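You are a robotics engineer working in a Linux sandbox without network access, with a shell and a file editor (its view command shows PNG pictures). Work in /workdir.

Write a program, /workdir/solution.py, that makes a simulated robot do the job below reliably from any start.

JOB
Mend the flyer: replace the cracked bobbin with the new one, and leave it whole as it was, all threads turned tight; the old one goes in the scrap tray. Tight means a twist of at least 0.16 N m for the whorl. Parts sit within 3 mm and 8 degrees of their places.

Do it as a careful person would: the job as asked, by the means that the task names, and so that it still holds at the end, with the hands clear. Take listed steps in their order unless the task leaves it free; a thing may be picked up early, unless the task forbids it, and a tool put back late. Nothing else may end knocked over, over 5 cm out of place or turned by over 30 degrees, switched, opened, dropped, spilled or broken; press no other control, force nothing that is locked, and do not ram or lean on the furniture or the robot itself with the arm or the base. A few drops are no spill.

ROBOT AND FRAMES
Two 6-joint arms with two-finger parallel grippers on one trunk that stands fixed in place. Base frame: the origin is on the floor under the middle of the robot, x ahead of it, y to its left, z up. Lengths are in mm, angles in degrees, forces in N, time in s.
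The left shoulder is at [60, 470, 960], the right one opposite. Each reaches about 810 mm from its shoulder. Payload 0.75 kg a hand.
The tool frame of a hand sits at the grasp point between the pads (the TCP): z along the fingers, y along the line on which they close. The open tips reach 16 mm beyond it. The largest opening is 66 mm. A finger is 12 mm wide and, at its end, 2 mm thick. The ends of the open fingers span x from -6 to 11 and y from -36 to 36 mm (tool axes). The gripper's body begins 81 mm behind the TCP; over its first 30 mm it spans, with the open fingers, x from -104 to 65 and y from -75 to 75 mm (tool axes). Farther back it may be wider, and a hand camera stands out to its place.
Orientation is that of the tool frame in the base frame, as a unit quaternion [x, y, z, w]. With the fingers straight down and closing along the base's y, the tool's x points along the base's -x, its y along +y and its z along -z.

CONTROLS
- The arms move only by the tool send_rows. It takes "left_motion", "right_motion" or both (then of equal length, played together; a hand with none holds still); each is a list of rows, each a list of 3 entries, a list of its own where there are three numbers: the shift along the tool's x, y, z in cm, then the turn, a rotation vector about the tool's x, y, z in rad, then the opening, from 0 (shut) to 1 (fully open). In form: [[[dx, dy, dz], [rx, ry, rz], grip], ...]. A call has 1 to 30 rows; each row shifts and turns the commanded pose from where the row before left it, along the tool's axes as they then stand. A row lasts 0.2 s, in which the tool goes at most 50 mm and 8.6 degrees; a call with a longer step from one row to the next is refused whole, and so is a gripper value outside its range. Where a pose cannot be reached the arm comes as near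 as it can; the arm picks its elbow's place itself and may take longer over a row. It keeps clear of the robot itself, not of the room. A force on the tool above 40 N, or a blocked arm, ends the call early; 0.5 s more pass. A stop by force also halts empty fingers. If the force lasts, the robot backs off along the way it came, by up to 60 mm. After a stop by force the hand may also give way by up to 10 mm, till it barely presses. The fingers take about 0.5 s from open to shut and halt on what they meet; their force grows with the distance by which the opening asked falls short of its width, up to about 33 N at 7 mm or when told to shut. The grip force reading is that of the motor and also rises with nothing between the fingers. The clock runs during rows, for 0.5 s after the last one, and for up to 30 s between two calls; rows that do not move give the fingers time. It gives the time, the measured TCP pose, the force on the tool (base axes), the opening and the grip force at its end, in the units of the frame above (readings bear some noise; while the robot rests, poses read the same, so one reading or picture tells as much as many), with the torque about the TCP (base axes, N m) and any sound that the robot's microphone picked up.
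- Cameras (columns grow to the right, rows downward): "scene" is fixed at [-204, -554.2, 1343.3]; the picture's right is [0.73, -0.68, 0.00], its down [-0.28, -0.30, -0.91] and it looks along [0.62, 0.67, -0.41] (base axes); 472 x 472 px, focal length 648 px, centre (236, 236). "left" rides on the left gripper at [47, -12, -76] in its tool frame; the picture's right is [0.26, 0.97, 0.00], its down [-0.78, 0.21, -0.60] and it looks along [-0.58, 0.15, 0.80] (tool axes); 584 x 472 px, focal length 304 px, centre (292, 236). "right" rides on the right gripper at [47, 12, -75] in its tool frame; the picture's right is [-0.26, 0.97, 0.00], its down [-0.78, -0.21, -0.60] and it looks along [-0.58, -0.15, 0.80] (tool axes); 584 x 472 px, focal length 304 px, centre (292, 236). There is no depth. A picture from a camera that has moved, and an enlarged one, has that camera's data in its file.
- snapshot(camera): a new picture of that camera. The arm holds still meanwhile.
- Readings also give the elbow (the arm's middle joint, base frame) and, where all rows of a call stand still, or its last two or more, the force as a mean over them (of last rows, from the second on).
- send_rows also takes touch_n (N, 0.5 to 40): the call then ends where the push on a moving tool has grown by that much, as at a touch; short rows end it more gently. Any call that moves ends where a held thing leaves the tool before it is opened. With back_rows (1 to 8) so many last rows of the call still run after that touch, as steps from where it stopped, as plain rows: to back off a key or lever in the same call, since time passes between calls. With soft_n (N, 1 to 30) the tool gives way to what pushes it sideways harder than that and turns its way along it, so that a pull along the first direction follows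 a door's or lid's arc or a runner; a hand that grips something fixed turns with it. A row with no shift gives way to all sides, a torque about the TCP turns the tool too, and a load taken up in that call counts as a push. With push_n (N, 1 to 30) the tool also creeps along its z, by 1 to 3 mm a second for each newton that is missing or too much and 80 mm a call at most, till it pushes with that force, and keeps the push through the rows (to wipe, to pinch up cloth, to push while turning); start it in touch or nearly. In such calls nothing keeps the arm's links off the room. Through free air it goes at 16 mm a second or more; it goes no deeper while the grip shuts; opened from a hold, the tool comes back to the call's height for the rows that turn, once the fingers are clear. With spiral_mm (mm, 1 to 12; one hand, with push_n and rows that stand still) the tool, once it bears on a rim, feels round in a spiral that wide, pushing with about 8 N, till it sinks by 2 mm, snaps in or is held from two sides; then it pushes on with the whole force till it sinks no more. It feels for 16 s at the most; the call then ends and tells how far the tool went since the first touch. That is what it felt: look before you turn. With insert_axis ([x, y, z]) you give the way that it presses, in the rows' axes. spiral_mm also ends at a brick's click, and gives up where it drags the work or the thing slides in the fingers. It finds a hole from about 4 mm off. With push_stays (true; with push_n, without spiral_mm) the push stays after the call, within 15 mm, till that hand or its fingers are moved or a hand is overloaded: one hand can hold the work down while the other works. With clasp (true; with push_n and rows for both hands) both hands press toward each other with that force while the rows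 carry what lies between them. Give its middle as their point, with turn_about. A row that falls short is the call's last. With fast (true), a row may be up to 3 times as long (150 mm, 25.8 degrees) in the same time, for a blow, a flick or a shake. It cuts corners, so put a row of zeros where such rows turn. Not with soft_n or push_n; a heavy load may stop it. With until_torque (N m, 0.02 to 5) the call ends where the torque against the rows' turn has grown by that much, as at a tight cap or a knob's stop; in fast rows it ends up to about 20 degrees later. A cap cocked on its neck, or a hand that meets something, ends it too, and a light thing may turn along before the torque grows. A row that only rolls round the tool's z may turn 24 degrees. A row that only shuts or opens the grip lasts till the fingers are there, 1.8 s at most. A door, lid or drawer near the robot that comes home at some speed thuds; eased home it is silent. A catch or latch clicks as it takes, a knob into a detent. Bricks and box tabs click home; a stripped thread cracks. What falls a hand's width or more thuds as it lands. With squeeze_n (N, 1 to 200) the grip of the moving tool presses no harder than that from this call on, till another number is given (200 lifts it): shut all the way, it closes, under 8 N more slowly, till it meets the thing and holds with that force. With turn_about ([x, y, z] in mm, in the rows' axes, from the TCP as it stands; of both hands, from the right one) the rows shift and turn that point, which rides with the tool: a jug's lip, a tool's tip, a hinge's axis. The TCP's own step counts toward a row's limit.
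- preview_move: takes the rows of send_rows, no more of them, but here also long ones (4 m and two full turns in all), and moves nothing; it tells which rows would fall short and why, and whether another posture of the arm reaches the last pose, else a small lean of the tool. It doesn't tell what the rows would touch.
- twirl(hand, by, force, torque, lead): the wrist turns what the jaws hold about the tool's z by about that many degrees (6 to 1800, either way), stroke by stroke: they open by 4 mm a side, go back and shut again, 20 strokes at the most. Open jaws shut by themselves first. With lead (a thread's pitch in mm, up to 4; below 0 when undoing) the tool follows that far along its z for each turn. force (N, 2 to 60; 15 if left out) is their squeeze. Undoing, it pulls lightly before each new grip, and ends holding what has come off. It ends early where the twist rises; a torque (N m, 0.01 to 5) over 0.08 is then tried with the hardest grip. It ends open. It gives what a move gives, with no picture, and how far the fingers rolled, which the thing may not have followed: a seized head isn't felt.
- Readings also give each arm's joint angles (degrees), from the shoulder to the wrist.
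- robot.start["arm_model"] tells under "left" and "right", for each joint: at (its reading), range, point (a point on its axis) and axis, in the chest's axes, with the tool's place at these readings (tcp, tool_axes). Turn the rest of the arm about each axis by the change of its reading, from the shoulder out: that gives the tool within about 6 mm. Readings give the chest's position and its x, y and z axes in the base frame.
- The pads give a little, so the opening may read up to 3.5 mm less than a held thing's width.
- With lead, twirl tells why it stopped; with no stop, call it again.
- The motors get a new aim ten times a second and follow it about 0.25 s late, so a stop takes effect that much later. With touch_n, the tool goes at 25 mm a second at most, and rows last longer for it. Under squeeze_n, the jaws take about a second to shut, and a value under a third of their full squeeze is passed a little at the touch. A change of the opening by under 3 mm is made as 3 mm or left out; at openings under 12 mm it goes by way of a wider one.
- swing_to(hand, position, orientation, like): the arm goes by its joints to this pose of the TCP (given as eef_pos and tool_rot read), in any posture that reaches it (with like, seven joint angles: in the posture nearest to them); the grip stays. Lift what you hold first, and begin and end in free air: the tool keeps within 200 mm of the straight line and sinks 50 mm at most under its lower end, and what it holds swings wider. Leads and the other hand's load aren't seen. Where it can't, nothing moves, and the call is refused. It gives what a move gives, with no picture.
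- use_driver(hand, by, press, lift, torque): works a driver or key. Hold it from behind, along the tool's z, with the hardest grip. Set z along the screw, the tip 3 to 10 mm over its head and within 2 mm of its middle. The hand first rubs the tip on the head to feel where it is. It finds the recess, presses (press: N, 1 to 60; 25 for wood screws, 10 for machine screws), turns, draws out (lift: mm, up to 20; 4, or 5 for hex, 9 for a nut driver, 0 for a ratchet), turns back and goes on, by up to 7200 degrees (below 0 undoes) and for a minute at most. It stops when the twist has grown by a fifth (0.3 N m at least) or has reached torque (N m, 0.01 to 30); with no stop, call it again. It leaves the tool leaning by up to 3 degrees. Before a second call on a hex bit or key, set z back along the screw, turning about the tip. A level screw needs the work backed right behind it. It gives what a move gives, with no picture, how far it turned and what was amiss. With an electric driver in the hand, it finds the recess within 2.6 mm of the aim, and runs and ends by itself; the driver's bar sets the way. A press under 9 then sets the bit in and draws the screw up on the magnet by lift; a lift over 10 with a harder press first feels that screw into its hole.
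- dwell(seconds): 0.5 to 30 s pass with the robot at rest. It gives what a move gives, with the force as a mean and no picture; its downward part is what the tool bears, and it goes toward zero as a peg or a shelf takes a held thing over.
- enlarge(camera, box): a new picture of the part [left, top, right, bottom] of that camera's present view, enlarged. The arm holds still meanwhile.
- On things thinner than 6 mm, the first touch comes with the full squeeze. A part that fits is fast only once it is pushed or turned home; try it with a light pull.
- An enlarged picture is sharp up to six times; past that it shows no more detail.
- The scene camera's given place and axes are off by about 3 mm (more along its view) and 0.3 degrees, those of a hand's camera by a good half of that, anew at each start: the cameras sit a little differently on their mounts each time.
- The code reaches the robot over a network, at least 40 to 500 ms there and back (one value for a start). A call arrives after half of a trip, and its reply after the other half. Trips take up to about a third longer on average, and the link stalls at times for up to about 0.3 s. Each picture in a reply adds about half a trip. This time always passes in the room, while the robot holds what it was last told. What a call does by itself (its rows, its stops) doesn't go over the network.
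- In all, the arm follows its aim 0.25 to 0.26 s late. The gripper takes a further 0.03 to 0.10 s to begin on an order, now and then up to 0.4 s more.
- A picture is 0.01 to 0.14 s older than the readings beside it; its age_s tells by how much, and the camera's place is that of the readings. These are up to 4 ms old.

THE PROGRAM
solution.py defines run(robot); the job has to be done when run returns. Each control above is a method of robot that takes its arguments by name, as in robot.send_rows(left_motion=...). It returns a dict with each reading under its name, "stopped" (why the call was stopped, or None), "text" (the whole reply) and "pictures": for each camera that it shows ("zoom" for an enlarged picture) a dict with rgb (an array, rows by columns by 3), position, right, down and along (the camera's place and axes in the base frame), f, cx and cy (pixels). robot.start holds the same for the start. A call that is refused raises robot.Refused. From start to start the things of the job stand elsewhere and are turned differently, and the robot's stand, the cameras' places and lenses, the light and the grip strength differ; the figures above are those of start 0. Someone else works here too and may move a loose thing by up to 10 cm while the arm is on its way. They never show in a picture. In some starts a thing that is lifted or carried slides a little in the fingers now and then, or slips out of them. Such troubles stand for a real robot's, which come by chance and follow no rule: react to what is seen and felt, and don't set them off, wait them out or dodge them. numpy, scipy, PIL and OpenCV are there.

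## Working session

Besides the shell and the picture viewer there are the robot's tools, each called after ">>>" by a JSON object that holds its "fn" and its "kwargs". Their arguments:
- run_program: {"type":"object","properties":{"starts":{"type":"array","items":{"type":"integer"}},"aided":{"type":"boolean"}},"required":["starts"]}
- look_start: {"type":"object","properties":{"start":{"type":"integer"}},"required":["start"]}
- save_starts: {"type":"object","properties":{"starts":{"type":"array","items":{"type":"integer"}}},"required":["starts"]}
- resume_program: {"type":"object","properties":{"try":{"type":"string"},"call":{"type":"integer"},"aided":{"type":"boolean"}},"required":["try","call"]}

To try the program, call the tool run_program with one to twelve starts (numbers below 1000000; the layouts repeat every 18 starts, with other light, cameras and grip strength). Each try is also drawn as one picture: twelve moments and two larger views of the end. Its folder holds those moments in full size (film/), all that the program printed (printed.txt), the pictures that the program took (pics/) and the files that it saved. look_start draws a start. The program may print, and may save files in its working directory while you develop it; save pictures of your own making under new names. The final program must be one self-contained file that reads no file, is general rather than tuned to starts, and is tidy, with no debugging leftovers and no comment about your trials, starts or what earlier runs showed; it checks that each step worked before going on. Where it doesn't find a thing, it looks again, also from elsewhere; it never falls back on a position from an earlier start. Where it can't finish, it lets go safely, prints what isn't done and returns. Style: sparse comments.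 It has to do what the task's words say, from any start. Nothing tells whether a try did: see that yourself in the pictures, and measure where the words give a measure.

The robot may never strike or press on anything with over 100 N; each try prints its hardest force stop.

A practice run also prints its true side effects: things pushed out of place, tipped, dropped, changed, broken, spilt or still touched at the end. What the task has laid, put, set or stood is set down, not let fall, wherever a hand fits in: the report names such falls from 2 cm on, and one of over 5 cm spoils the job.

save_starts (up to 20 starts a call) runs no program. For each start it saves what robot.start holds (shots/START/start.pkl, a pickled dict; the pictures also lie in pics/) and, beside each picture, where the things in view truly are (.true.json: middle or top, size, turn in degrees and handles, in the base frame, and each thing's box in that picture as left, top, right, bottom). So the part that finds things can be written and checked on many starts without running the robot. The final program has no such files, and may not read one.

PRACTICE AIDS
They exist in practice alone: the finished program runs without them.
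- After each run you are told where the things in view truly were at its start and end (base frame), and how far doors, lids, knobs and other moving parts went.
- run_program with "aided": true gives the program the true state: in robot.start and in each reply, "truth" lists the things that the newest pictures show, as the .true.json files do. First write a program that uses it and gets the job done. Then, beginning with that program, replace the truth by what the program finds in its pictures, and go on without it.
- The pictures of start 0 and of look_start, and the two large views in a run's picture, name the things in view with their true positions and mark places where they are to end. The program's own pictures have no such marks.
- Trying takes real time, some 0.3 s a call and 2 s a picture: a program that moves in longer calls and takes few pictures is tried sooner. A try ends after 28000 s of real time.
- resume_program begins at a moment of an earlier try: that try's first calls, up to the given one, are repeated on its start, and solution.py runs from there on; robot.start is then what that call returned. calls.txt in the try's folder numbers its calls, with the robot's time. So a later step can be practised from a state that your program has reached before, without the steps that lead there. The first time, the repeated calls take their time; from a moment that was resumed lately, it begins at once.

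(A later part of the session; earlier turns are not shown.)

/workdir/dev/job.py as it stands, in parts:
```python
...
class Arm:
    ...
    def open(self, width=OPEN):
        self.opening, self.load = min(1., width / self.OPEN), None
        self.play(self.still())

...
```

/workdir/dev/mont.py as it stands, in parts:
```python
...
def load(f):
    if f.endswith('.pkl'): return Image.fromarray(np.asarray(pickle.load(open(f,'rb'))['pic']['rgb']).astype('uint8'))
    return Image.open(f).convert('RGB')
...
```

>>> {"fn": "run_program", "kwargs": {"starts": [11,0,1,2,5,6,7,8,9,10,12,13], "aided": true}}

```text
start 11: the program ran to its end; ended at 890 s after 529 calls; force stops 0; side effects: none; picture: runs/027_start11/film.png
truly, at the start (base frame, mm): new bobbin middle [554.0, -11.0, 830.0], turned 122.0 degrees; leather collar middle [430.0, -90.0, 945.0], turned -90.0 degrees; whorl middle [430.0, -90.0, 963.0], turned -90.0 degrees; cracked bobbin middle [430.0, -90.0, 888.0], turned -90.0 degrees; scrap tray inside top [415.0, -255.0, 784.0], turned -90.0 degrees; scrap tray middle [415.0, -255.0, 795.0], turned -90.0 degrees; cake of yarn middle [480.0, -435.0, 807.0], turned -90.0 degrees; woven place mat middle [510.0, 224.0, 781.0], its own corners [[661.0, 168.0, 781.0], [660.0, 170.0, 783.0], [363.0, 172.0, 783.0], [361.0, 171.0, 781.0]], 52% lying open; yarn winder crank middle [650.0, -315.0, 882.0], turned to 0.0 degrees (shut 0.0, open 360.0)
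truly, at the end (base frame, mm): new bobbin middle [430.0, -90.0, 888.0], turned 126.0 degrees; leather collar middle [429.0, -90.0, 945.0], turned -78.0 degrees; whorl middle [430.0, -90.0, 963.0], turned 89.0 degrees; cracked bobbin middle [418.0, -250.0, 834.0], turned -111.0 degrees; scrap tray inside top [415.0, -255.0, 784.0], turned -90.0 degrees; cake of yarn middle [480.0, -435.0, 807.0], turned -90.0 degrees; cake of yarn middle [440.0, -555.0, 807.0], turned -90.0 degrees; scrap tray middle [415.0, -255.0, 795.0], turned -90.0 degrees; yarn winder crank middle [650.0, -315.0, 882.0], turned to 0.0 degrees (shut 0.0, open 360.0); woven place mat middle [510.0, 224.0, 781.0], its own corners [[661.0, 168.0, 781.0], [660.0, 170.0, 783.0], [363.0, 172.0, 783.0], [361.0, 171.0, 781.0]], 52% lying open; rag shuttle middle [370.0, 680.0, 787.0], turned -90.0 degrees
truly, parts that move: yarn winder crank turns from 0 (shut) to 360 (open) degrees: 0 at the start, 0 to 0 on the way, 0 at the end; fourth handwork table drawer slides from 0 (shut) to 340 (open) mm: 0 at the start, 0 to 0 on the way, 0 at the end; fifth handwork table drawer slides from 0 (shut) to 340 (open) mm: 0 at the start, 0 to 0 on the way, 0 at the end; last handwork table drawer slides from 0 (shut) to 340 (open) mm: 0 at the start, 0 to 0 on the way, 0 at the end
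Trying again: the whorl does not go onto the spindle.
DONE

start 0: the program ran to its end; ended at 160 s after 85 calls; force stops 0; side effects: none; picture: runs/027_start0/film.png
truly, at the start (base frame, mm): new bobbin middle [338.0, 13.0, 830.0], turned 169.0 degrees; leather collar middle [430.0, 60.0, 945.0], turned -90.0 degrees; whorl middle [430.0, 60.0, 963.0], turned -90.0 degrees; cracked bobbin middle [430.0, 60.0, 888.0], turned -90.0 degrees; scrap tray inside top [415.0, -105.0, 784.0], turned -90.0 degrees; scrap tray middle [415.0, -105.0, 795.0], turned -90.0 degrees; cake of yarn middle [480.0, -285.0, 807.0], turned -90.0 degrees; woven place mat middle [510.0, 374.0, 781.0], its own corners [[661.0, 318.0, 781.0], [660.0, 320.0, 783.0], [363.0, 322.0, 783.0], [361.0, 321.0, 781.0]], 52% lying open
truly, at the end (base frame, mm): new bobbin middle [338.0, 13.0, 830.0], turned 169.0 degrees; leather collar middle [430.0, 60.0, 945.0], turned -90.0 degrees; whorl middle [435.0, 256.0, 790.0], turned -79.0 degrees; cracked bobbin middle [430.0, 60.0, 888.0], turned -90.0 degrees; scrap tray inside top [415.0, -105.0, 784.0], turned -90.0 degrees; cake of yarn middle [440.0, -405.0, 807.0], turned -90.0 degrees; cake of yarn middle [480.0, -285.0, 807.0], turned -90.0 degrees; woven place mat middle [510.0, 374.0, 781.0], its own corners [[661.0, 318.0, 781.0], [660.0, 320.0, 783.0], [363.0, 322.0, 783.0], [361.0, 321.0, 781.0]], 52% lying open
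truly, parts that move: yarn winder crank turns from 0 (shut) to 360 (open) degrees: 0 at the start, 0 to 0 on the way, 0 at the end; fifth handwork table drawer slides from 0 (shut) to 340 (open) mm: 0 at the start, 0 to 0 on the way, 0 at the end; fourth handwork table drawer slides from 0 (shut) to 340 (open) mm: 0 at the start, 0 to 0 on the way, 0 at the end; third handwork table drawer slides from 0 (shut) to 340 (open) mm: 0 at the start, 0 to 0 on the way, 0 at the end
Trying again: no hand can get at the collar.
Trying again: no hand can get at the collar.
Trying again: no hand can get at the collar.
Trying again: no hand can get at the collar.
GIVE UP no hand can get at the collar

start 1: the program ran to its end; ended at 190 s after 84 calls; force stops 0; side effects: none; picture: runs/027_start1/film.png
truly, at the start (base frame, mm): new bobbin middle [494.0, 233.0, 830.0], turned 164.0 degrees; leather collar middle [430.0, 60.0, 945.0], turned -90.0 degrees; whorl middle [430.0, 60.0, 963.0], turned -90.0 degrees; cracked bobbin middle [430.0, 60.0, 888.0], turned -90.0 degrees; scrap tray inside top [415.0, -105.0, 784.0], turned -90.0 degrees; scrap tray middle [415.0, -105.0, 795.0], turned -90.0 degrees; cake of yarn middle [480.0, -285.0, 807.0], turned -90.0 degrees
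truly, at the end (base frame, mm): new bobbin middle [494.0, 233.0, 830.0], turned 164.0 degrees; leather collar middle [430.0, 60.0, 945.0], turned -90.0 degrees; whorl middle [345.0, 257.0, 790.0], turned 72.0 degrees; cracked bobbin middle [430.0, 60.0, 888.0], turned -90.0 degrees; scrap tray inside top [415.0, -105.0, 784.0], turned -90.0 degrees; cake of yarn middle [440.0, -405.0, 807.0], turned -90.0 degrees; cake of yarn middle [480.0, -285.0, 807.0], turned -90.0 degrees; woven place mat middle [510.0, 374.0, 781.0], its own corners [[661.0, 318.0, 781.0], [660.0, 320.0, 783.0], [363.0, 322.0, 783.0], [361.0, 321.0, 781.0]], 52% lying open
truly, parts that move: yarn winder crank turns from 0 (shut) to 360 (open) degrees: 0 at the start, 0 to 0 on the way, 0 at the end; fifth handwork table drawer slides from 0 (shut) to 340 (open) mm: 0 at the start, 0 to 0 on the way, 0 at the end; fourth handwork table drawer slides from 0 (shut) to 340 (open) mm: 0 at the start, 0 to 0 on the way, 0 at the end; third handwork table drawer slides from 0 (shut) to 340 (open) mm: 0 at the start, 0 to 0 on the way, 0 at the end
Trying again: no hand can get at the collar.
Trying again: no hand can get at the collar.
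Trying again: no hand can get at the collar.
Trying again: no hand can get at the collar.
GIVE UP no hand can get at the collar

start 2: the program ran to its end; ended at 483 s after 272 calls; force stops 0; side effects: none; picture: runs/027_start2/film.png
truly, at the start (base frame, mm): new bobbin middle [560.0, 189.0, 830.0], turned -139.0 degrees; leather collar middle [430.0, 160.0, 945.0], turned -90.0 degrees; whorl middle [430.0, 160.0, 963.0], turned -90.0 degrees; cracked bobbin middle [430.0, 160.0, 888.0], turned -90.0 degrees; scrap tray inside top [415.0, -5.0, 784.0], turned -90.0 degrees; cake of yarn middle [440.0, -305.0, 807.0], turned -90.0 degrees
truly, at the end (base frame, mm): new bobbin middle [429.0, 160.0, 888.0], turned -153.0 degrees; leather collar middle [430.0, 160.0, 945.0], turned -76.0 degrees; whorl middle [430.0, 160.0, 963.0], turned 85.0 degrees; cracked bobbin middle [411.0, 0.0, 834.0], turned -52.0 degrees; scrap tray inside top [415.0, -5.0, 784.0], turned -90.0 degrees; cake of yarn middle [440.0, -305.0, 807.0], turned -90.0 degrees; woven place mat middle [510.0, 474.0, 781.0], its own corners [[661.0, 418.0, 781.0], [660.0, 420.0, 783.0], [363.0, 422.0, 783.0], [361.0, 421.0, 781.0]], 52% lying open; cake of yarn middle [480.0, -185.0, 807.0], turned -90.0 degrees
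truly, parts that move: yarn winder crank turns from 0 (shut) to 360 (open) degrees: 0 at the start, 0 to 0 on the way, 0 at the end; fourth handwork table drawer slides from 0 (shut) to 340 (open) mm: 0 at the start, 0 to 0 on the way, 0 at the end; third handwork table drawer slides from 0 (shut) to 340 (open) mm: 0 at the start, 0 to 0 on the way, 0 at the end; last handwork table drawer slides from 0 (shut) to 340 (open) mm: 0 at the start, 0 to 0 on the way, 0 at the end
Trying again: the new bobbin is not where it was.
DONE

start 5: the program ran to its end; ended at 419 s after 264 calls; force stops 0; side effects: none; picture: runs/027_start5/film.png
truly, at the start (base frame, mm): new bobbin middle [471.0, 244.0, 830.0], turned 177.0 degrees; leather collar middle [430.0, 110.0, 945.0], turned -90.0 degrees; whorl middle [430.0, 110.0, 963.0], turned -90.0 degrees; cracked bobbin middle [430.0, 110.0, 888.0], turned -90.0 degrees; scrap tray inside top [415.0, -55.0, 784.0], turned -90.0 degrees; cake of yarn middle [440.0, -355.0, 807.0], turned -90.0 degrees
truly, at the end (base frame, mm): new bobbin middle [430.0, 110.0, 888.0], turned -180.0 degrees; leather collar middle [430.0, 110.0, 945.0], turned -73.0 degrees; whorl middle [430.0, 110.0, 963.0], turned 111.0 degrees; cracked bobbin middle [413.0, -44.0, 834.0], turned -49.0 degrees; scrap tray inside top [415.0, -55.0, 784.0], turned -90.0 degrees; cake of yarn middle [440.0, -355.0, 807.0], turned -90.0 degrees; cake of yarn middle [480.0, -235.0, 807.0], turned -90.0 degrees; woven place mat middle [506.0, 419.0, 781.0], its own corners [[659.0, 370.0, 781.0], [658.0, 371.0, 783.0], [362.0, 365.0, 783.0], [361.0, 364.0, 781.0]], 52% lying open
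truly, parts that move: yarn winder crank turns from 0 (shut) to 360 (open) degrees: 0 at the start, 0 to 0 on the way, 0 at the end; fourth handwork table drawer slides from 0 (shut) to 340 (open) mm: 0 at the start, 0 to 0 on the way, 0 at the end; third handwork table drawer slides from 0 (shut) to 340 (open) mm: 0 at the start, 0 to 0 on the way, 0 at the end; last handwork table drawer slides from 0 (shut) to 340 (open) mm: 0 at the start, 0 to 0 on the way, 0 at the end
DONE

start 6: the program ran to its end; ended at 160 s after 85 calls; force stops 0; side effects: none; picture: runs/027_start6/film.png
truly, at the start (base frame, mm): new bobbin middle [578.0, 196.0, 830.0], turned 30.0 degrees; leather collar middle [430.0, 60.0, 945.0], turned -90.0 degrees; whorl middle [430.0, 60.0, 963.0], turned -90.0 degrees; cracked bobbin middle [430.0, 60.0, 888.0], turned -90.0 degrees; scrap tray inside top [415.0, -105.0, 784.0], turned -90.0 degrees; scrap tray middle [415.0, -105.0, 795.0], turned -90.0 degrees; cake of yarn middle [480.0, -285.0, 807.0], turned -90.0 degrees; woven place mat middle [510.0, 374.0, 781.0], its own corners [[661.0, 318.0, 781.0], [660.0, 320.0, 783.0], [363.0, 322.0, 783.0], [361.0, 321.0, 781.0]], 52% lying open
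truly, at the end (base frame, mm): new bobbin middle [578.0, 196.0, 830.0], turned 30.0 degrees; leather collar middle [430.0, 60.0, 945.0], turned -90.0 degrees; whorl middle [346.0, 256.0, 790.0], turned -82.0 degrees; cracked bobbin middle [430.0, 60.0, 888.0], turned -90.0 degrees; scrap tray inside top [415.0, -105.0, 784.0], turned -90.0 degrees; cake of yarn middle [440.0, -405.0, 807.0], turned -90.0 degrees; cake of yarn middle [480.0, -285.0, 807.0], turned -90.0 degrees; woven place mat middle [510.0, 374.0, 781.0], its own corners [[661.0, 318.0, 781.0], [660.0, 320.0, 783.0], [363.0, 322.0, 783.0], [361.0, 321.0, 781.0]], 52% lying open
truly, parts that move: yarn winder crank turns from 0 (shut) to 360 (open) degrees: 0 at the start, 0 to 0 on the way, 0 at the end; fifth handwork table drawer slides from 0 (shut) to 340 (open) mm: 0 at the start, 0 to 0 on the way, 0 at the end; fourth handwork table drawer slides from 0 (shut) to 340 (open) mm: 0 at the start, 0 to 0 on the way, 0 at the end; third handwork table drawer slides from 0 (shut) to 340 (open) mm: 0 at the start, 0 to 0 on the way, 0 at the end
Trying again: no hand can get at the collar.
Trying again: no hand can get at the collar.
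Trying again: no hand can get at the collar.
Trying again: no hand can get at the collar.
GIVE UP no hand can get at the collar

start 7: the program ran to its end; ended at 234 s after 131 calls; force stops 0; side effects: none; picture: runs/027_start7/film.png
truly, at the start (base frame, mm): new bobbin middle [398.0, 182.0, 830.0], turned -9.0 degrees; leather collar middle [430.0, 60.0, 945.0], turned -90.0 degrees; whorl middle [430.0, 60.0, 963.0], turned -90.0 degrees; cracked bobbin middle [430.0, 60.0, 888.0], turned -90.0 degrees; scrap tray inside top [415.0, -105.0, 784.0], turned -90.0 degrees; scrap tray middle [415.0, -105.0, 795.0], turned -90.0 degrees; cake of yarn middle [480.0, -285.0, 807.0], turned -90.0 degrees; woven place mat middle [510.0, 374.0, 781.0], its own corners [[661.0, 318.0, 781.0], [660.0, 320.0, 783.0], [363.0, 322.0, 783.0], [361.0, 321.0, 781.0]], 52% lying open
truly, at the end (base frame, mm): new bobbin middle [398.0, 182.0, 830.0], turned -9.0 degrees; leather collar middle [430.0, 60.0, 945.0], turned -90.0 degrees; whorl middle [344.0, 438.0, 791.0], turned -62.0 degrees; cracked bobbin middle [430.0, 60.0, 888.0], turned -90.0 degrees; scrap tray inside top [415.0, -105.0, 784.0], turned -90.0 degrees; cake of yarn middle [440.0, -405.0, 807.0], turned -90.0 degrees; cake of yarn middle [480.0, -285.0, 807.0], turned -90.0 degrees; woven place mat middle [510.0, 374.0, 781.0], its own corners [[661.0, 318.0, 781.0], [660.0, 320.0, 783.0], [363.0, 322.0, 783.0], [361.0, 321.0, 781.0]], 52% lying open
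truly, parts that move: yarn winder crank turns from 0 (shut) to 360 (open) degrees: 0 at the start, 0 to 0 on the way, 0 at the end; fifth handwork table drawer slides from 0 (shut) to 340 (open) mm: 0 at the start, 0 to 0 on the way, 0 at the end; fourth handwork table drawer slides from 0 (shut) to 340 (open) mm: 0 at the start, 0 to 0 on the way, 0 at the end; third handwork table drawer slides from 0 (shut) to 340 (open) mm: 0 at the start, 0 to 0 on the way, 0 at the end
Trying again: there is no room for the whorl.
Trying again: there is no room for the whorl.
Trying again: there is no room for the whorl.
Trying again: there is no room for the whorl.
Trying again: no hand can get at the collar.
Trying again: no hand can get at the collar.
Trying again: no hand can get at the collar.
Trying again: no hand can get at the collar.
GIVE UP no hand can get at the collar

start 8: the program ran to its end; ended at 491 s after 286 calls; force stops 0; side effects: none; picture: runs/027_start8/film.png
truly, at the start (base frame, mm): new bobbin middle [509.0, 249.0, 830.0], turned -46.0 degrees; leather collar middle [430.0, 160.0, 945.0], turned -90.0 degrees; whorl middle [430.0, 160.0, 963.0], turned -90.0 degrees; cracked bobbin middle [430.0, 160.0, 888.0], turned -90.0 degrees; scrap tray inside top [415.0, -5.0, 784.0], turned -90.0 degrees; cake of yarn middle [440.0, -305.0, 807.0], turned -90.0 degrees; woven place mat middle [510.0, 474.0, 781.0], its own corners [[661.0, 418.0, 781.0], [660.0, 420.0, 783.0], [363.0, 422.0, 783.0], [361.0, 421.0, 781.0]], 52% lying open
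truly, at the end (base frame, mm): new bobbin middle [430.0, 159.0, 888.0], turned 0.0 degrees; leather collar middle [430.0, 160.0, 945.0], turned -42.0 degrees; whorl middle [430.0, 160.0, 963.0], turned 52.0 degrees; cracked bobbin middle [415.0, 5.0, 834.0], turned -52.0 degrees; scrap tray inside top [415.0, -5.0, 784.0], turned -90.0 degrees; cake of yarn middle [440.0, -305.0, 807.0], turned -90.0 degrees; woven place mat middle [510.0, 474.0, 781.0], its own corners [[661.0, 418.0, 781.0], [660.0, 420.0, 783.0], [363.0, 422.0, 783.0], [361.0, 421.0, 781.0]], 52% lying open; cake of yarn middle [480.0, -185.0, 807.0], turned -90.0 degrees
truly, parts that move: yarn winder crank turns from 0 (shut) to 360 (open) degrees: 0 at the start, 0 to 0 on the way, 0 at the end; fourth handwork table drawer slides from 0 (shut) to 340 (open) mm: 0 at the start, 0 to 0 on the way, 0 at the end; third handwork table drawer slides from 0 (shut) to 340 (open) mm: 0 at the start, 0 to 0 on the way, 0 at the end; last handwork table drawer slides from 0 (shut) to 340 (open) mm: 0 at the start, 0 to 0 on the way, 0 at the end
DONE

start 9: the program ran to its end; ended at 186 s after 102 calls; force stops 0; side effects: none; picture: runs/027_start9/film.png
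truly, at the start (base frame, mm): new bobbin middle [406.0, 194.0, 830.0], turned 91.0 degrees; leather collar middle [430.0, 60.0, 945.0], turned -90.0 degrees; whorl middle [430.0, 60.0, 963.0], turned -90.0 degrees; cracked bobbin middle [430.0, 60.0, 888.0], turned -90.0 degrees; scrap tray inside top [415.0, -105.0, 784.0], turned -90.0 degrees; scrap tray middle [415.0, -105.0, 795.0], turned -90.0 degrees; cake of yarn middle [480.0, -285.0, 807.0], turned -90.0 degrees; woven place mat middle [510.0, 374.0, 781.0], its own corners [[661.0, 318.0, 781.0], [660.0, 320.0, 783.0], [363.0, 322.0, 783.0], [361.0, 321.0, 781.0]], 52% lying open
truly, at the end (base frame, mm): new bobbin middle [406.0, 194.0, 830.0], turned 91.0 degrees; leather collar middle [430.0, 60.0, 945.0], turned -90.0 degrees; whorl middle [365.0, 314.0, 792.0], turned -133.0 degrees; cracked bobbin middle [430.0, 60.0, 888.0], turned -90.0 degrees; scrap tray inside top [415.0, -105.0, 784.0], turned -90.0 degrees; cake of yarn middle [440.0, -405.0, 807.0], turned -90.0 degrees; cake of yarn middle [480.0, -285.0, 807.0], turned -90.0 degrees; woven place mat middle [510.0, 374.0, 781.0], its own corners [[661.0, 318.0, 781.0], [660.0, 320.0, 783.0], [363.0, 322.0, 782.0], [362.0, 321.0, 781.0]], 52% lying open
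truly, parts that move: yarn winder crank turns from 0 (shut) to 360 (open) degrees: 0 at the start, 0 to 0 on the way, 0 at the end; fifth handwork table drawer slides from 0 (shut) to 340 (open) mm: 0 at the start, 0 to 0 on the way, 0 at the end; fourth handwork table drawer slides from 0 (shut) to 340 (open) mm: 0 at the start, 0 to 0 on the way, 0 at the end; third handwork table drawer slides from 0 (shut) to 340 (open) mm: 0 at the start, 0 to 0 on the way, 0 at the end
Trying again: no hand can get at the collar.
Trying again: no hand can get at the collar.
Trying again: no hand can get at the collar.
Trying again: no hand can get at the collar.
GIVE UP no hand can get at the collar

start 10: the program ran to its end; ended at 545 s after 300 calls; force stops 0; side effects: none; picture: runs/027_start10/film.png
truly, at the start (base frame, mm): new bobbin middle [539.0, 173.0, 830.0], turned 106.0 degrees; leather collar middle [430.0, 160.0, 945.0], turned -90.0 degrees; whorl middle [430.0, 160.0, 963.0], turned -90.0 degrees; cracked bobbin middle [430.0, 160.0, 888.0], turned -90.0 degrees; scrap tray inside top [415.0, -5.0, 784.0], turned -90.0 degrees; scrap tray middle [415.0, -5.0, 795.0], turned -90.0 degrees; cake of yarn middle [480.0, -185.0, 807.0], turned -90.0 degrees; cake of yarn middle [440.0, -305.0, 807.0], turned -90.0 degrees; yarn winder crank middle [650.0, -65.0, 882.0], turned to 0.0 degrees (shut 0.0, open 360.0)
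truly, at the end (base frame, mm): new bobbin middle [430.0, 159.0, 888.0], turned 158.0 degrees; leather collar middle [430.0, 159.0, 945.0], turned -89.0 degrees; whorl middle [430.0, 160.0, 963.0], turned 47.0 degrees; cracked bobbin middle [416.0, 6.0, 834.0], turned -50.0 degrees; scrap tray inside top [415.0, -5.0, 784.0], turned -90.0 degrees; cake of yarn middle [440.0, -305.0, 807.0], turned -90.0 degrees; woven place mat middle [510.0, 474.0, 781.0], its own corners [[661.0, 418.0, 781.0], [660.0, 420.0, 783.0], [363.0, 422.0, 783.0], [361.0, 421.0, 781.0]], 52% lying open; cake of yarn middle [480.0, -185.0, 807.0], turned -90.0 degrees
truly, parts that move: yarn winder crank turns from 0 (shut) to 360 (open) degrees: 0 at the start, 0 to 0 on the way, 0 at the end; fifth handwork table drawer slides from 0 (shut) to 340 (open) mm: 0 at the start, 0 to 0 on the way, 0 at the end; fourth handwork table drawer slides from 0 (shut) to 340 (open) mm: 0 at the start, 0 to 0 on the way, 0 at the end; third handwork table drawer slides from 0 (shut) to 340 (open) mm: 0 at the start, 0 to 0 on the way, 0 at the end; last handwork table drawer slides from 0 (shut) to 340 (open) mm: 0 at the start, 0 to 0 on the way, 0 at the end
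Trying again: the collar is not where it was.
DONE

start 12: the program ran to its end; ended at 171 s after 92 calls; force stops 0; side effects: none; picture: runs/027_start12/film.png
truly, at the start (base frame, mm): new bobbin middle [489.0, 151.0, 830.0], turned -175.0 degrees; leather collar middle [430.0, 60.0, 945.0], turned -90.0 degrees; whorl middle [430.0, 60.0, 963.0], turned -90.0 degrees; cracked bobbin middle [430.0, 60.0, 888.0], turned -90.0 degrees; scrap tray inside top [415.0, -105.0, 784.0], turned -90.0 degrees; scrap tray middle [415.0, -105.0, 795.0], turned -90.0 degrees; cake of yarn middle [480.0, -285.0, 807.0], turned -90.0 degrees
truly, at the end (base frame, mm): new bobbin middle [489.0, 151.0, 830.0], turned -175.0 degrees; leather collar middle [430.0, 60.0, 945.0], turned -90.0 degrees; whorl middle [345.0, 257.0, 790.0], turned -91.0 degrees; cracked bobbin middle [430.0, 60.0, 888.0], turned -90.0 degrees; scrap tray inside top [415.0, -105.0, 784.0], turned -90.0 degrees; cake of yarn middle [440.0, -405.0, 807.0], turned -90.0 degrees; cake of yarn middle [480.0, -285.0, 807.0], turned -90.0 degrees; woven place mat middle [510.0, 374.0, 781.0], its own corners [[661.0, 318.0, 781.0], [660.0, 320.0, 783.0], [363.0, 322.0, 783.0], [361.0, 321.0, 781.0]], 52% lying open
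truly, parts that move: yarn winder crank turns from 0 (shut) to 360 (open) degrees: 0 at the start, 0 to 0 on the way, 0 at the end; fifth handwork table drawer slides from 0 (shut) to 340 (open) mm: 0 at the start, 0 to 0 on the way, 0 at the end; fourth handwork table drawer slides from 0 (shut) to 340 (open) mm: 0 at the start, 0 to 0 on the way, 0 at the end; third handwork table drawer slides from 0 (shut) to 340 (open) mm: 0 at the start, 0 to 0 on the way, 0 at the end
Trying again: no hand can get at the collar.
Trying again: no hand can get at the collar.
Trying again: no hand can get at the collar.
Trying again: no hand can get at the collar.
GIVE UP no hand can get at the collar

start 13: the program ran to its end; ended at 483 s after 345 calls; force stops 1, the hardest at 45 N; side effects: none; picture: runs/027_start13/film.png
truly, at the start (base frame, mm): new bobbin middle [395.0, -6.0, 830.0], turned 129.0 degrees; leather collar middle [430.0, -90.0, 945.0], turned -90.0 degrees; whorl middle [430.0, -90.0, 963.0], turned -90.0 degrees; cracked bobbin middle [430.0, -90.0, 888.0], turned -90.0 degrees; scrap tray inside top [415.0, -255.0, 784.0], turned -90.0 degrees; scrap tray middle [415.0, -255.0, 795.0], turned -90.0 degrees; cake of yarn middle [480.0, -435.0, 807.0], turned -90.0 degrees; yarn winder crank middle [650.0, -315.0, 882.0], turned to 0.0 degrees (shut 0.0, open 360.0); woven place mat middle [510.0, 224.0, 781.0], its own corners [[661.0, 168.0, 781.0], [660.0, 170.0, 783.0], [363.0, 172.0, 783.0], [361.0, 171.0, 781.0]], 52% lying open; cake of yarn middle [440.0, -555.0, 807.0], turned -90.0 degrees
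truly, at the end (base frame, mm): new bobbin middle [430.0, -90.0, 888.0], turned 111.0 degrees; leather collar middle [394.0, -474.0, 792.0], turned 83.0 degrees; whorl middle [364.0, -468.0, 790.0], turned -140.0 degrees; cracked bobbin middle [417.0, -272.0, 834.0], turned -119.0 degrees; scrap tray inside top [415.0, -255.0, 784.0], turned -90.0 degrees; cake of yarn middle [488.0, -437.0, 807.0], turned -84.0 degrees; scrap tray middle [415.0, -255.0, 795.0], turned -90.0 degrees; cake of yarn middle [440.0, -555.0, 807.0], turned -90.0 degrees; yarn winder crank middle [650.0, -315.0, 882.0], turned to 0.0 degrees (shut 0.0, open 360.0); woven place mat middle [510.0, 224.0, 781.0], its own corners [[661.0, 168.0, 781.0], [660.0, 170.0, 783.0], [363.0, 172.0, 783.0], [361.0, 171.0, 781.0]], 52% lying open
truly, parts that move: yarn winder crank turns from 0 (shut) to 360 (open) degrees: 0 at the start, 0 to 0 on the way, 0 at the end; fourth handwork table drawer slides from 0 (shut) to 340 (open) mm: 0 at the start, 0 to 0 on the way, 0 at the end; fifth handwork table drawer slides from 0 (shut) to 340 (open) mm: 0 at the start, 0 to 0 on the way, 0 at the end; last handwork table drawer slides from 0 (shut) to 340 (open) mm: 0 at the start, 0 to 0 on the way, 0 at the end
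Trying again: the right arm stopped: stopped in row 4 (right hand): the force on the tool passed its limit at 45 N (the readings are from after the stop); the commanded pose is now the measured one.
Trying again: the right arm stopped: stopped in row 5 (right hand): the held thing left the tool; the commanded pose is now the measured one.
Trying again: the right arm did not arrive.
Trying again: the right arm stopped: stopped in row 17 (right hand): the held thing left the tool; the commanded pose is now the measured one.
Trying again: the collar is not in sight.
Trying again: the collar is not in sight.
GIVE UP the collar is not in sight
```

```bash
cd /workdir; cat > dev/l.sh <<'E'
#!/bin/bash
# brief log
grep -v " f[0-9]\|    ~ \|> held\|> plan\|> close\|> lift\|> seated\|> free_spot\|> find\|CHECKPOINT" /workdir/runs/$1/log.txt | cut -c1-${2:-170}
E
chmod +x dev/l.sh; dev/l.sh 027_start13 | head -60; dev/l.sh 027_start7 | head -30
```

```text
[0 0s] ==== STEP 0 find the things
[0 0s] > survey 
[13 18s] < find [396.78 -12.09 780.32] [0. 0. 1.]
[14 18s] < find_tray [ 411.01 -279.16  780.31] ([415.0, -255.0, 795.0], -90.0, 0)
[18 28s] < survey [431.76 -96.41 838.31] [('left', array([12.19, -1.33,  1.42]), array([-0.35,  2.84,  1.7 ])), ('right', array([  1.99, -10.59,   1.4 ]), array([ 1.42, -
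[18 28s] ==== STEP 1 take off the whorl
[18 28s] > unscrew 
[29 46s] < close w 44.5 grip N 23.3 None
[35 59s] < close w 44.5 grip N 23.4 None
[40 70s] < close w 44.9 grip N 23.6 None
[46 83s] < close w 44.2 grip N 24.2 None
[51 94s] < close w 43.5 grip N 24.0 None
[55 101s] < lift w 43.5 grip N 24.2 (array([-1.38, -1.13, 12.43]), array([-0.01,  0.01, -1.  ]))
[55 101s] > park right
[55 101s] < free_spot (array([ 361.76, -471.41,  780.31]), 0)
[59 110s] < find [396.78 -12.09 780.32] [0. 0. 1.]
[59 110s] > stand right [ 361.8 -471.4  780.3] 0
[63 121s] STOP stopped in row 4 (right hand): the force on the tool passed its limit at 45 N (the readings are from after the stop); the commanded pose is now the measure
[64 122s] ! stand the right arm stopped: stopped in row 4 (right hand): the force on the tool passed its limit at 45 N (the readings are from after the stop); the command
[64 122s] ! park the right arm stopped: stopped in row 4 (right hand): the force on the tool passed its limit at 45 N (the readings are from after the stop); the commande
[64 122s] > let_go 
[64 122s] > park right
[64 122s] < free_spot (array([ 361.76, -471.41,  780.31]), 0)
[67 126s] < find [396.78 -12.09 780.32] [0. 0. 1.]
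[67 126s] > stand right [ 361.8 -471.4  780.3] 0
[75 138s] > locate whorl
[79 142s] < seated False
[81 142s] < find [ 365.41 -475.75  780.53] [0. 0. 1.]
[81 142s] ==== STEP 2 take off the collar
[81 142s] > take collar
[81 142s] < plan ('right', (0, 0))
[95 164s] < close w 24.5 grip N 23.9 (array([ 0.34, -0.41, 12.4 ]), array([-0.,  0., -1.]))
[97 166s] < lift w 24.5 grip N 23.9 (array([ 6.46,  0.53, 20.3 ]), array([-0.  , -0.02, -1.  ]))
[97 166s] > park right
[100 170s] < free_spot (array([ 406.76, -441.41,  780.31]), 45)
[103 175s] < find [396.78 -12.09 780.32] [0. 0. 1.]
[103 175s] > stand right [ 406.8 -441.4  780.3] 45
[110 185s] ==== STEP 3 put the cracked bobbin in the scrap tray
[111 185s] < find_tray [ 411.01 -281.47  780.31] ([415.0, -255.0, 795.0], -90.0, 0)
[111 185s] > take cracked bobbin [ 411.  -281.5  784.3] [431.8 -96.4 978.3]
[111 185s] < plan ('right', (30, 0))
[124 208s] < close w 53.7 grip N 24.2 (array([ 6.91,  0.51, 19.96]), array([-0.  , -0.01, -1.  ]))
[125 210s] STOP stopped in row 5 (right hand): the held thing left the tool; the commanded pose is now the measured one
[126 211s] ! lift the right arm stopped: stopped in row 5 (right hand): the held thing left the tool; the commanded pose is now the measured one
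[126 211s] > let_go 
[128 215s] > locate cracked bobbin
[132 219s] < seated True
[133 219s] < find_tray [ 409.94 -280.41  780.31] ([415.0, -255.0, 795.0], -90.0, 0)
[133 219s] > take cracked bobbin [ 409.9 -280.4  784.3] [431.8 -96.4 978.3]
[133 219s] < plan ('right', (30, 0))
[145 237s] < close w 52.7 grip N 23.6 (array([53.78,  1.06, 85.35]), array([-0.5 , -0.01, -0.86]))
[147 242s] < lift w 52.7 grip N 24.1 (array([55.4 ,  1.21, 87.33]), array([-0.51, -0.01, -0.86]))
[149 246s] < find_tray [ 410.54 -279.01  780.31] ([415.0, -255.0, 795.0], -90.0, 0)
[149 246s] > stand right [ 410.5 -279.   784.3] 0
[156 255s] ==== STEP 4 fit the new bobbin
[156 255s] > take new bobbin [431.8 -96.4 978.3]
[156 255s] < plan ('left', (50, 15))
[156 255s] < plan ('left', (50, 15))
[169 277s] < close w 52.4 grip N 23.7 None
[171 279s] < lift w 52.4 grip N 23.7 (array([74.43, -1.98, 57.87]), array([-0.78,  0.02, -0.63]))
[0 0s] ==== STEP 0 find the things
[0 0s] > survey 
[13 18s] < find [405.51 182.99 783.87] [0. 0. 1.]
[19 28s] < find_tray [431.66 -92.49 783.98] ([415.0, -105.0, 795.0], -90.0, 0)
[24 39s] < survey [437.97  60.74 841.98] [('left', array([ 2.16, -7.08,  4.83]), array([ 0.57, -2.12, -1.36])), ('right', array([9.77, 2.56, 5.45]), array([-2.02, -1.43, 
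[24 39s] ==== STEP 1 take off the whorl
[24 39s] > unscrew 
[33 59s] < close w 44.5 grip N 33.2 None
[40 73s] < close w 44.5 grip N 33.3 None
[46 86s] < close w 44.8 grip N 32.9 None
[51 97s] < close w 43.5 grip N 32.5 None
[56 109s] < close w 44.2 grip N 32.8 None
[60 116s] < lift w 44.2 grip N 32.2 (array([-0.08, -0.09, 12.62]), array([ 0.,  0., -1.]))
[60 116s] > park left
[65 122s] ! free_spot there is no room for the whorl
[65 122s] ! park there is no room for the whorl
[65 122s] > let_go 
[66 126s] > park left
[71 133s] ! free_spot there is no room for the whorl
[71 133s] ! park there is no room for the whorl
[71 133s] ! let_go there is no room for the whorl
[71 133s] > let_go 
[72 137s] > park left
[77 143s] ! free_spot there is no room for the whorl
[77 143s] ! park there is no room for the whorl
[77 143s] ! let_go there is no room for the whorl
[77 143s] > let_go 
[78 147s] > park left
[83 154s] ! free_spot there is no room for the whorl
[83 154s] ! park there is no room for the whorl
```

View /workdir/runs/027_start13/film.png

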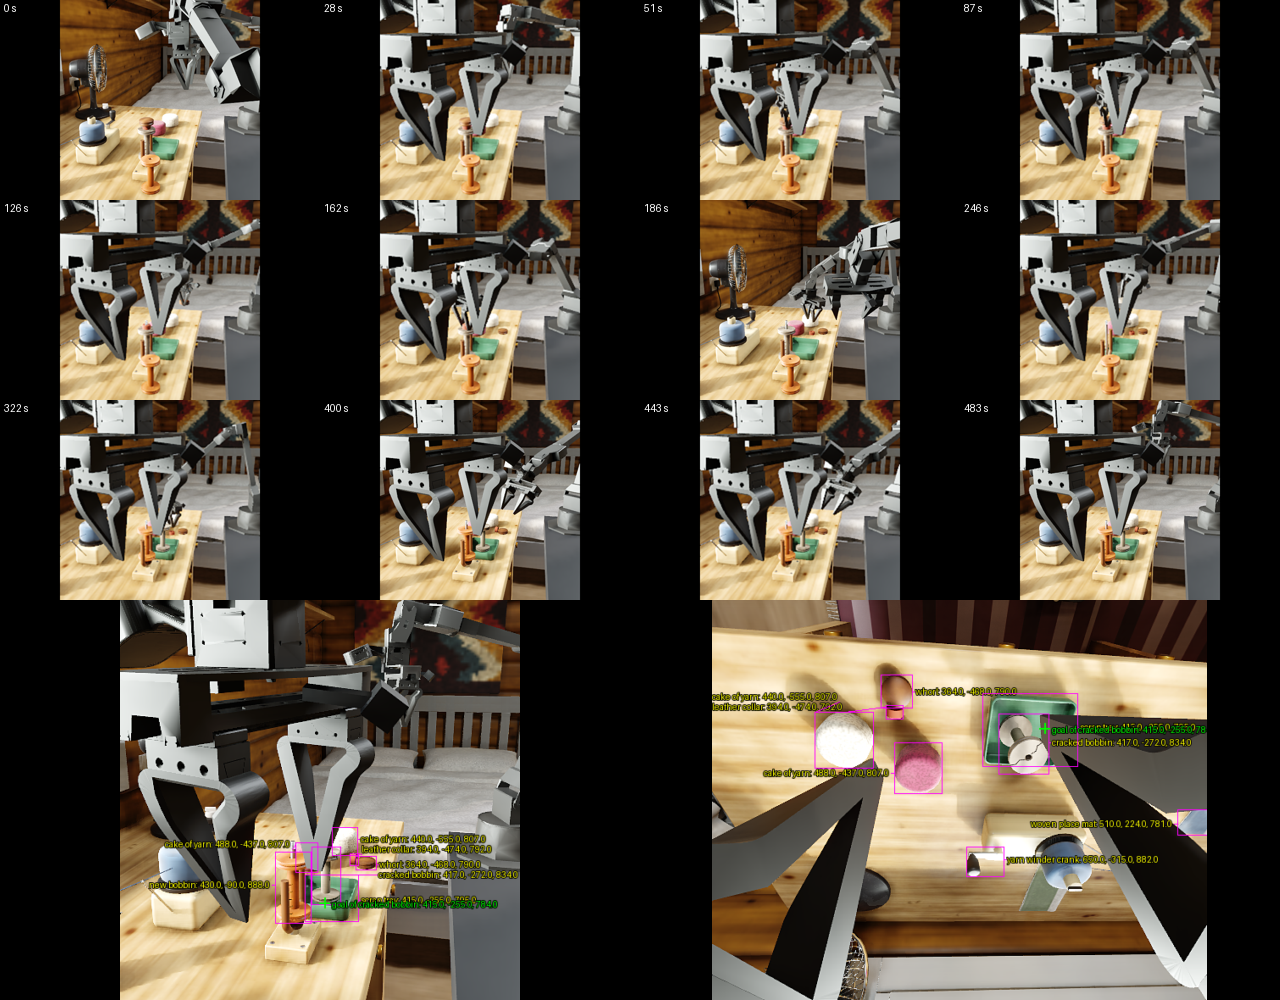

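```bash
cd /workdir && awk -F'[[ ]' '$2>=55 && $2<=75' runs/027_start13/log.txt | cut -c1-230; echo; awk -F'[[ ]' '$2>=90 && $2<=97' runs/027_start13/log.txt | cut -c1-230;  dev/l.sh 027_start13 | sed -n 61,120p
```

```text
[55 101s] f055_10 solids 1 score 0.73 p [431.82 -95.81 984.22] d [-0.06  0.72  1.03] rot [ 0.92 -0.42  0.39]
[55 101s] < lift w 43.5 grip N 24.2 (array([-1.38, -1.13, 12.43]), array([-0.01,  0.01, -1.  ]))
[55 101s] > park right
[55 101s] > free_spot right
[55 101s] < free_spot (array([ 361.76, -471.41,  780.31]), 0)
[57 110s]     ~ 34 rows  right p [ 361.09 -470.02  926.87] q [   2.66   -5.49  123.1    -3.4    61.13 -171.99] lag [-0.15 -0.21  0.05  0.18  0.2  -0.01] F [ 0.2 -0.2 -1. ] w 43.5 tw -0.03
[57 110s] > find new bobbin
[59 110s] f059_11 solids 1 score 0.77 p [396.78 -12.09 780.32] d [ 0.   -0.01  0.01] rot [-0.  0. -0.]
[59 110s] < find [396.78 -12.09 780.32] [0. 0. 1.]
[59 110s] > stand right [ 361.8 -471.4  780.3] 0
[60 110s] f060_12 solids 1 score 0.82 p [ 359.78 -469.33  914.66] d [-0.03 -0.56  0.22] rot [  0.95  -0.29 -29.41]
[62 119s]     ~ 33 rows  right p [ 362.17 -472.56  801.61] q [  2.08  11.93 131.59  -4.82  35.65   8.45] lag [ 0.34 -0.8   0.41 -0.01  0.26  0.43] F [-0.8  0.3 -1.9] w 43.5 tw 0.02
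[63 121s] STOP stopped in row 4 (right hand): the force on the tool passed its limit at 45 N (the readings are from after the stop); the commanded pose is now the measured one
[64 122s]     ~ 4 rows  right p [ 362.33 -472.48  799.52] q [  1.94  12.06 132.05  -4.61  34.45   7.96] lag [-0.01  0.44 -0.06  0.1  -0.75 -0.64] F [-0.4 -0.1 -4.4] w 43.5 tw -0.01
[64 122s] ! stand the right arm stopped: stopped in row 4 (right hand): the force on the tool passed its limit at 45 N (the readings are from after the stop); the commanded pose is now the measured one
[64 122s] ! park the right arm stopped: stopped in row 4 (right hand): the force on the tool passed its limit at 45 N (the readings are from after the stop); the commanded pose is now the measured one
[64 122s] > let_go 
[64 122s] > park right
[64 122s] > free_spot right
[64 122s] < free_spot (array([ 361.76, -471.41,  780.31]), 0)
[65 126s]     ~ 17 rows  right p [ 359.99 -470.6   935.61] q [  2.57  -6.97 122.86  -3.41  62.11   6.94] lag [-0.16  1.4   0.18  0.19 -0.62 -0.43] F [ 0.3 -0.5 -0.3] w 43.5 tw 0.00
[65 126s] > find new bobbin
[67 126s] f067_13 solids 1 score 0.77 p [396.78 -12.09 780.32] d [-0.   -0.    0.01] rot [-0.  0. -0.]
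[67 126s] < find [396.78 -12.09 780.32] [0. 0. 1.]
[67 126s] > stand right [ 361.8 -471.4  780.3] 0
[68 126s] f068_14 solids 1 score 0.84 p [ 359.89 -470.93  923.21] d [-1.73  0.18 -0.23] rot [ -1.32  -0.68 151.47]
[69 130s]     ~ 12 rows  right p [ 363.23 -470.65  812.47] q [  2.76   9.85 131.57  -5.54  37.06  10.08] lag [-0.16  1.5  -0.02  0.19 -0.79 -0.6 ] F [-1.1  0.2 -0.9] w 43.5 tw -0.02
[70 132s]     ~ 6 rows  right p [ 365.57 -471.58  797.88] q [  2.73  12.43 131.96  -6.53  33.57  11.05] lag [-0.13  2.43  0.38  0.52 -0.53 -1.07] F [ 1.  -0.3  4.3] w 43.5 tw -0.01
[72 133s]     ~ 1 rows  right p [ 365.   -472.23  799.46] q [  2.76  12.23 131.78  -6.78  34.34  11.58] lag [-0.03  0.42  0.22  0.2  -1.03 -0.48] F [-0.6 -0.6 -3.7] w 60.5 tw -0.04
[73 135s]     ~ 5 rows  right p [ 367.54 -472.99  852.94] q [  2.78   3.48 129.52  -5.93  44.32  10.67] lag [ 0.05  1.27  0.47  0.38 -0.76 -0.59] F [ 0.4 -0.3 -0.7] w 60.5 tw -0.04
[74 135s] f074_15 solids 1 score 0.78 p [ 361.54 -472.12  780.96] d [-3.67  0.24 -5.71] rot [0.98 1.93 0.  ]
[75 138s]     ~ 12 rows  right p [ 296.79 -399.61 1140.3 ] q [ 20.2  -19.86  95.13  -3.65 103.73   6.05] lag [-0.4   0.81  1.3   0.15 -0.97 -0.96] F [1.1 0.8 1.8] w 60.5 tw 0.05
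[75 138s] > locate whorl

[90 158s]     ~ 4 rows  right p [435.89 -95.66 964.11] q [46.89 41.15 45.82 -4.66 95.31  4.01] lag [-0.01 -0.42  1.89  0.69 -1.58  0.  ] F [ 0.3  1.  -0.8] w 40.5 tw 0.00
[91 159s]     ~ 4 rows  right p [436.81 -95.07 961.75] q [46.53 40.6  47.25 -3.77 93.6   3.84] lag [ 0.06 -0.61  1.76  0.62 -1.14 -0.07] F [4.1 5.  1.2] w 40.5 tw 0.02
[92 160s]     ~ 4 rows  right p [436.72 -95.91 969.38] q [46.76 40.74 45.54 -4.55 95.43  4.  ] lag [ 0.05  0.24  1.71  0.78 -1.27 -0.17] F [-1.  -1.5 -0.9] w 40.5 tw 0.02
[93 162s]     ~ 6 rows  right p [436.7  -94.15 954.05] q [46.62 40.61 48.7  -3.82 92.05  4.13] lag [-0.18 -1.58  2.46  0.92 -1.61 -0.52] F [6.8 8.  2. ] w 40.5 tw -0.00
[94 163s] > close right collar
[95 164s]     ~ 1 rows {'squeeze_n': 40} right p [437.19 -92.27 958.52] q [46.84 40.65 47.78 -4.16 92.48  4.41] lag [-0.22 -0.04  1.41  0.35 -0.91 -0.24] F [1.8 2.7 0.5] w 24.5 tw -0.00
[95 164s] < close w 24.5 grip N 23.9 (array([ 0.34, -0.41, 12.4 ]), array([-0.,  0., -1.]))
[95 164s] > lift right
[96 166s]     ~ 8 rows  right p [ 439.06  -92.61 1015.57] q [ 46.92  42.83  32.8   -5.02 104.32   3.75] lag [-0.08 -0.5   3.81  0.77 -2.38 -0.04] F [-7.5 -6.8 -3.5] w 24.5 tw 0.01
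[97 166s] f097_22 solids 1 score 0.83 p [434.88 -96.74 995.08] d [-0.74 -0.3  -3.04] rot [ 0.58 -1.44 -0.26]
[97 166s] < lift w 24.5 grip N 23.9 (array([ 6.46,  0.53, 20.3 ]), array([-0.  , -0.02, -1.  ]))
[97 166s] > park right
[97 166s] > free_spot right
[171 279s] > slip_on left 0.0
[175 286s] < held [ -6.93   2.24 155.49] [-0.01 -0.    1.  ] grip [79.77 -4.95 58.  ] [-0.79  0.02 -0.62]
[181 294s] < held [ -0.61  -0.26 137.78] [-0.01  0.01  1.  ] grip [75.21 -4.51 56.43] [-0.78  0.01 -0.63]
[183 297s] < held [ -0.62  -0.43 110.08] [-0.02  0.01  1.  ] grip [74.16 -3.89 57.87] [-0.77  0.01 -0.64]
[185 300s] < held [-0.23 -1.3  69.24] [-0.03  0.01  1.  ] grip [73.33 -3.08 58.7 ] [-0.76  0.01 -0.65]
[187 302s] < held [-0.25 -0.57 31.61] [-0.02 -0.    1.  ] grip [74.45 -2.2  56.99] [-0.78  0.01 -0.63]
[190 306s] < held [-0.13 -0.72  0.94] [-0.02 -0.01  1.  ] grip [75.11 -2.16 56.23] [-0.79  0.01 -0.62]
[194 310s] < seated True
[194 310s] ==== STEP 5 put the collar back
[194 310s] > take collar [431.8 -96.4 965.3]
[194 310s] < plan ('right', (0, 30))
[194 310s] < plan ('right', (0, 30))
[209 334s] < close w 22.8 grip N 24.3 (array([56.26,  1.31, 87.1 ]), array([-0.52, -0.01, -0.86]))
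[211 336s] < lift w 22.8 grip N 24.4 (array([12.61,  0.16, 19.45]), array([-0.05,  0.01, -1.  ]))
[211 336s] > slip_on right 100.0
[212 343s] ! slip_on the right arm did not arrive
[212 343s] > let_go 
[212 343s] > park right
[212 343s] < free_spot (array([ 406.76, -441.41,  780.31]), 0)
[213 347s] STOP stopped in row 17 (right hand): the held thing left the tool; the commanded pose is now the measured one
[213 347s] TEXT heard: thud
[214 347s] ! park the right arm stopped: stopped in row 17 (right hand): the held thing left the tool; the commanded pose is now the measured one
[214 347s] ! let_go the right arm stopped: stopped in row 17 (right hand): the held thing left the tool; the commanded pose is now the measured one
[214 347s] > let_go 
[216 351s] > locate collar
[220 354s] < seated False
[258 389s] ! find the collar is not in sight
[258 389s] ! locate the collar is not in sight
[258 389s] > let_go 
[259 395s] > locate collar
[263 398s] < seated False
[301 434s] ! find the collar is not in sight
[301 434s] ! locate the collar is not in sight
[301 434s] > let_go 
[302 439s] > locate collar
[306 443s] < seated False
[344 478s] ! find the collar is not in sight
[344 478s] ! locate the collar is not in sight
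[344 478s] ==== GIVE UP the collar is not in sight
[344 478s] > let_go 
```

```bash
cd /workdir && python3 - <<'E'
import pickle,numpy as np,cv2
ims=[]
for s in range(18):
    d=pickle.load(open(f'shots/{s}/start.pkl','rb')); p=d['pictures']['scene']
    print(s,np.round(p['position']),np.round(p['along'],2),round(p['f']))
    im=cv2.resize(np.array(p['rgb'])[...,::-1],(250,250),interpolation=cv2.INTER_AREA); cv2.putText(im,str(s),(3,18),0,.6,(0,0,255),2); ims.append(im)
cv2.imwrite('/tmp/sc.png',np.vstack([np.hstack(ims[i:i+6]) for i in (0,6,12)]))
E
ls runs/027_start7/pics | head -40 | tr '\n' ' '
```

```text
0 [-204. -554. 1343.] [ 0.62  0.67 -0.41] 648
1 [ 744. -618. 1200.] [-0.52  0.8  -0.28] 474
2 [ 692. -826. 1360.] [-0.43  0.83 -0.36] 534
3 [-269.  536. 1162.] [ 0.78 -0.61 -0.15] 551
4 [ 637. -576. 1271.] [-0.38  0.85 -0.36] 490
5 [ 585. -868. 1323.] [-0.32  0.88 -0.33] 646
6 [ 481. -701. 1250.] [-0.17  0.92 -0.34] 482
7 [ 674.  719. 1151.] [-0.47 -0.87 -0.15] 570
8 [ 737. -807. 1317.] [-0.5   0.8  -0.32] 528
9 [ 947. -882. 1317.] [-0.57  0.77 -0.3 ] 648
10 [ 833. -497. 1168.] [-0.63  0.74 -0.23] 496
11 [  99. -833. 1150.] [ 0.33  0.92 -0.23] 583
12 [ 764.  628. 1209.] [-0.54 -0.81 -0.25] 540
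13 [ 220.  631. 1228.] [ 0.22 -0.94 -0.25] 598
14 [ 239.  828. 1163.] [ 0.2  -0.97 -0.16] 581
15 [ 247. -692. 1296.] [ 0.1   0.92 -0.39] 504
16 [ 651. -675. 1201.] [-0.4   0.87 -0.28] 482
17 [ 757. 1003. 1267.] [-0.37 -0.9  -0.23] 648
000_left.json 000_left.png 000_right.json 000_right.png 000_scene.json 000_scene.png 001_left.json 001_left.png 004_right.json 004_right.png 008_scene.json 008_scene.png 009_zoom.json 009_zoom.png 012_zoom.json 012_zoom.png 014_scene.json 014_scene.png 015_zoom.json 015_zoom.png 016_scene.json 016_scene.png 018_left.json 018_left.png 022_right.json 022_right.png 026_zoom.json 026_zoom.png 029_left.json 029_left.png 032_zoom.json 032_zoom.png 034_zoom.json 034_zoom.png 076_zoom.json 076_zoom.png 077_scene.json 077_scene.png 079_right.json 079_right.png 
```

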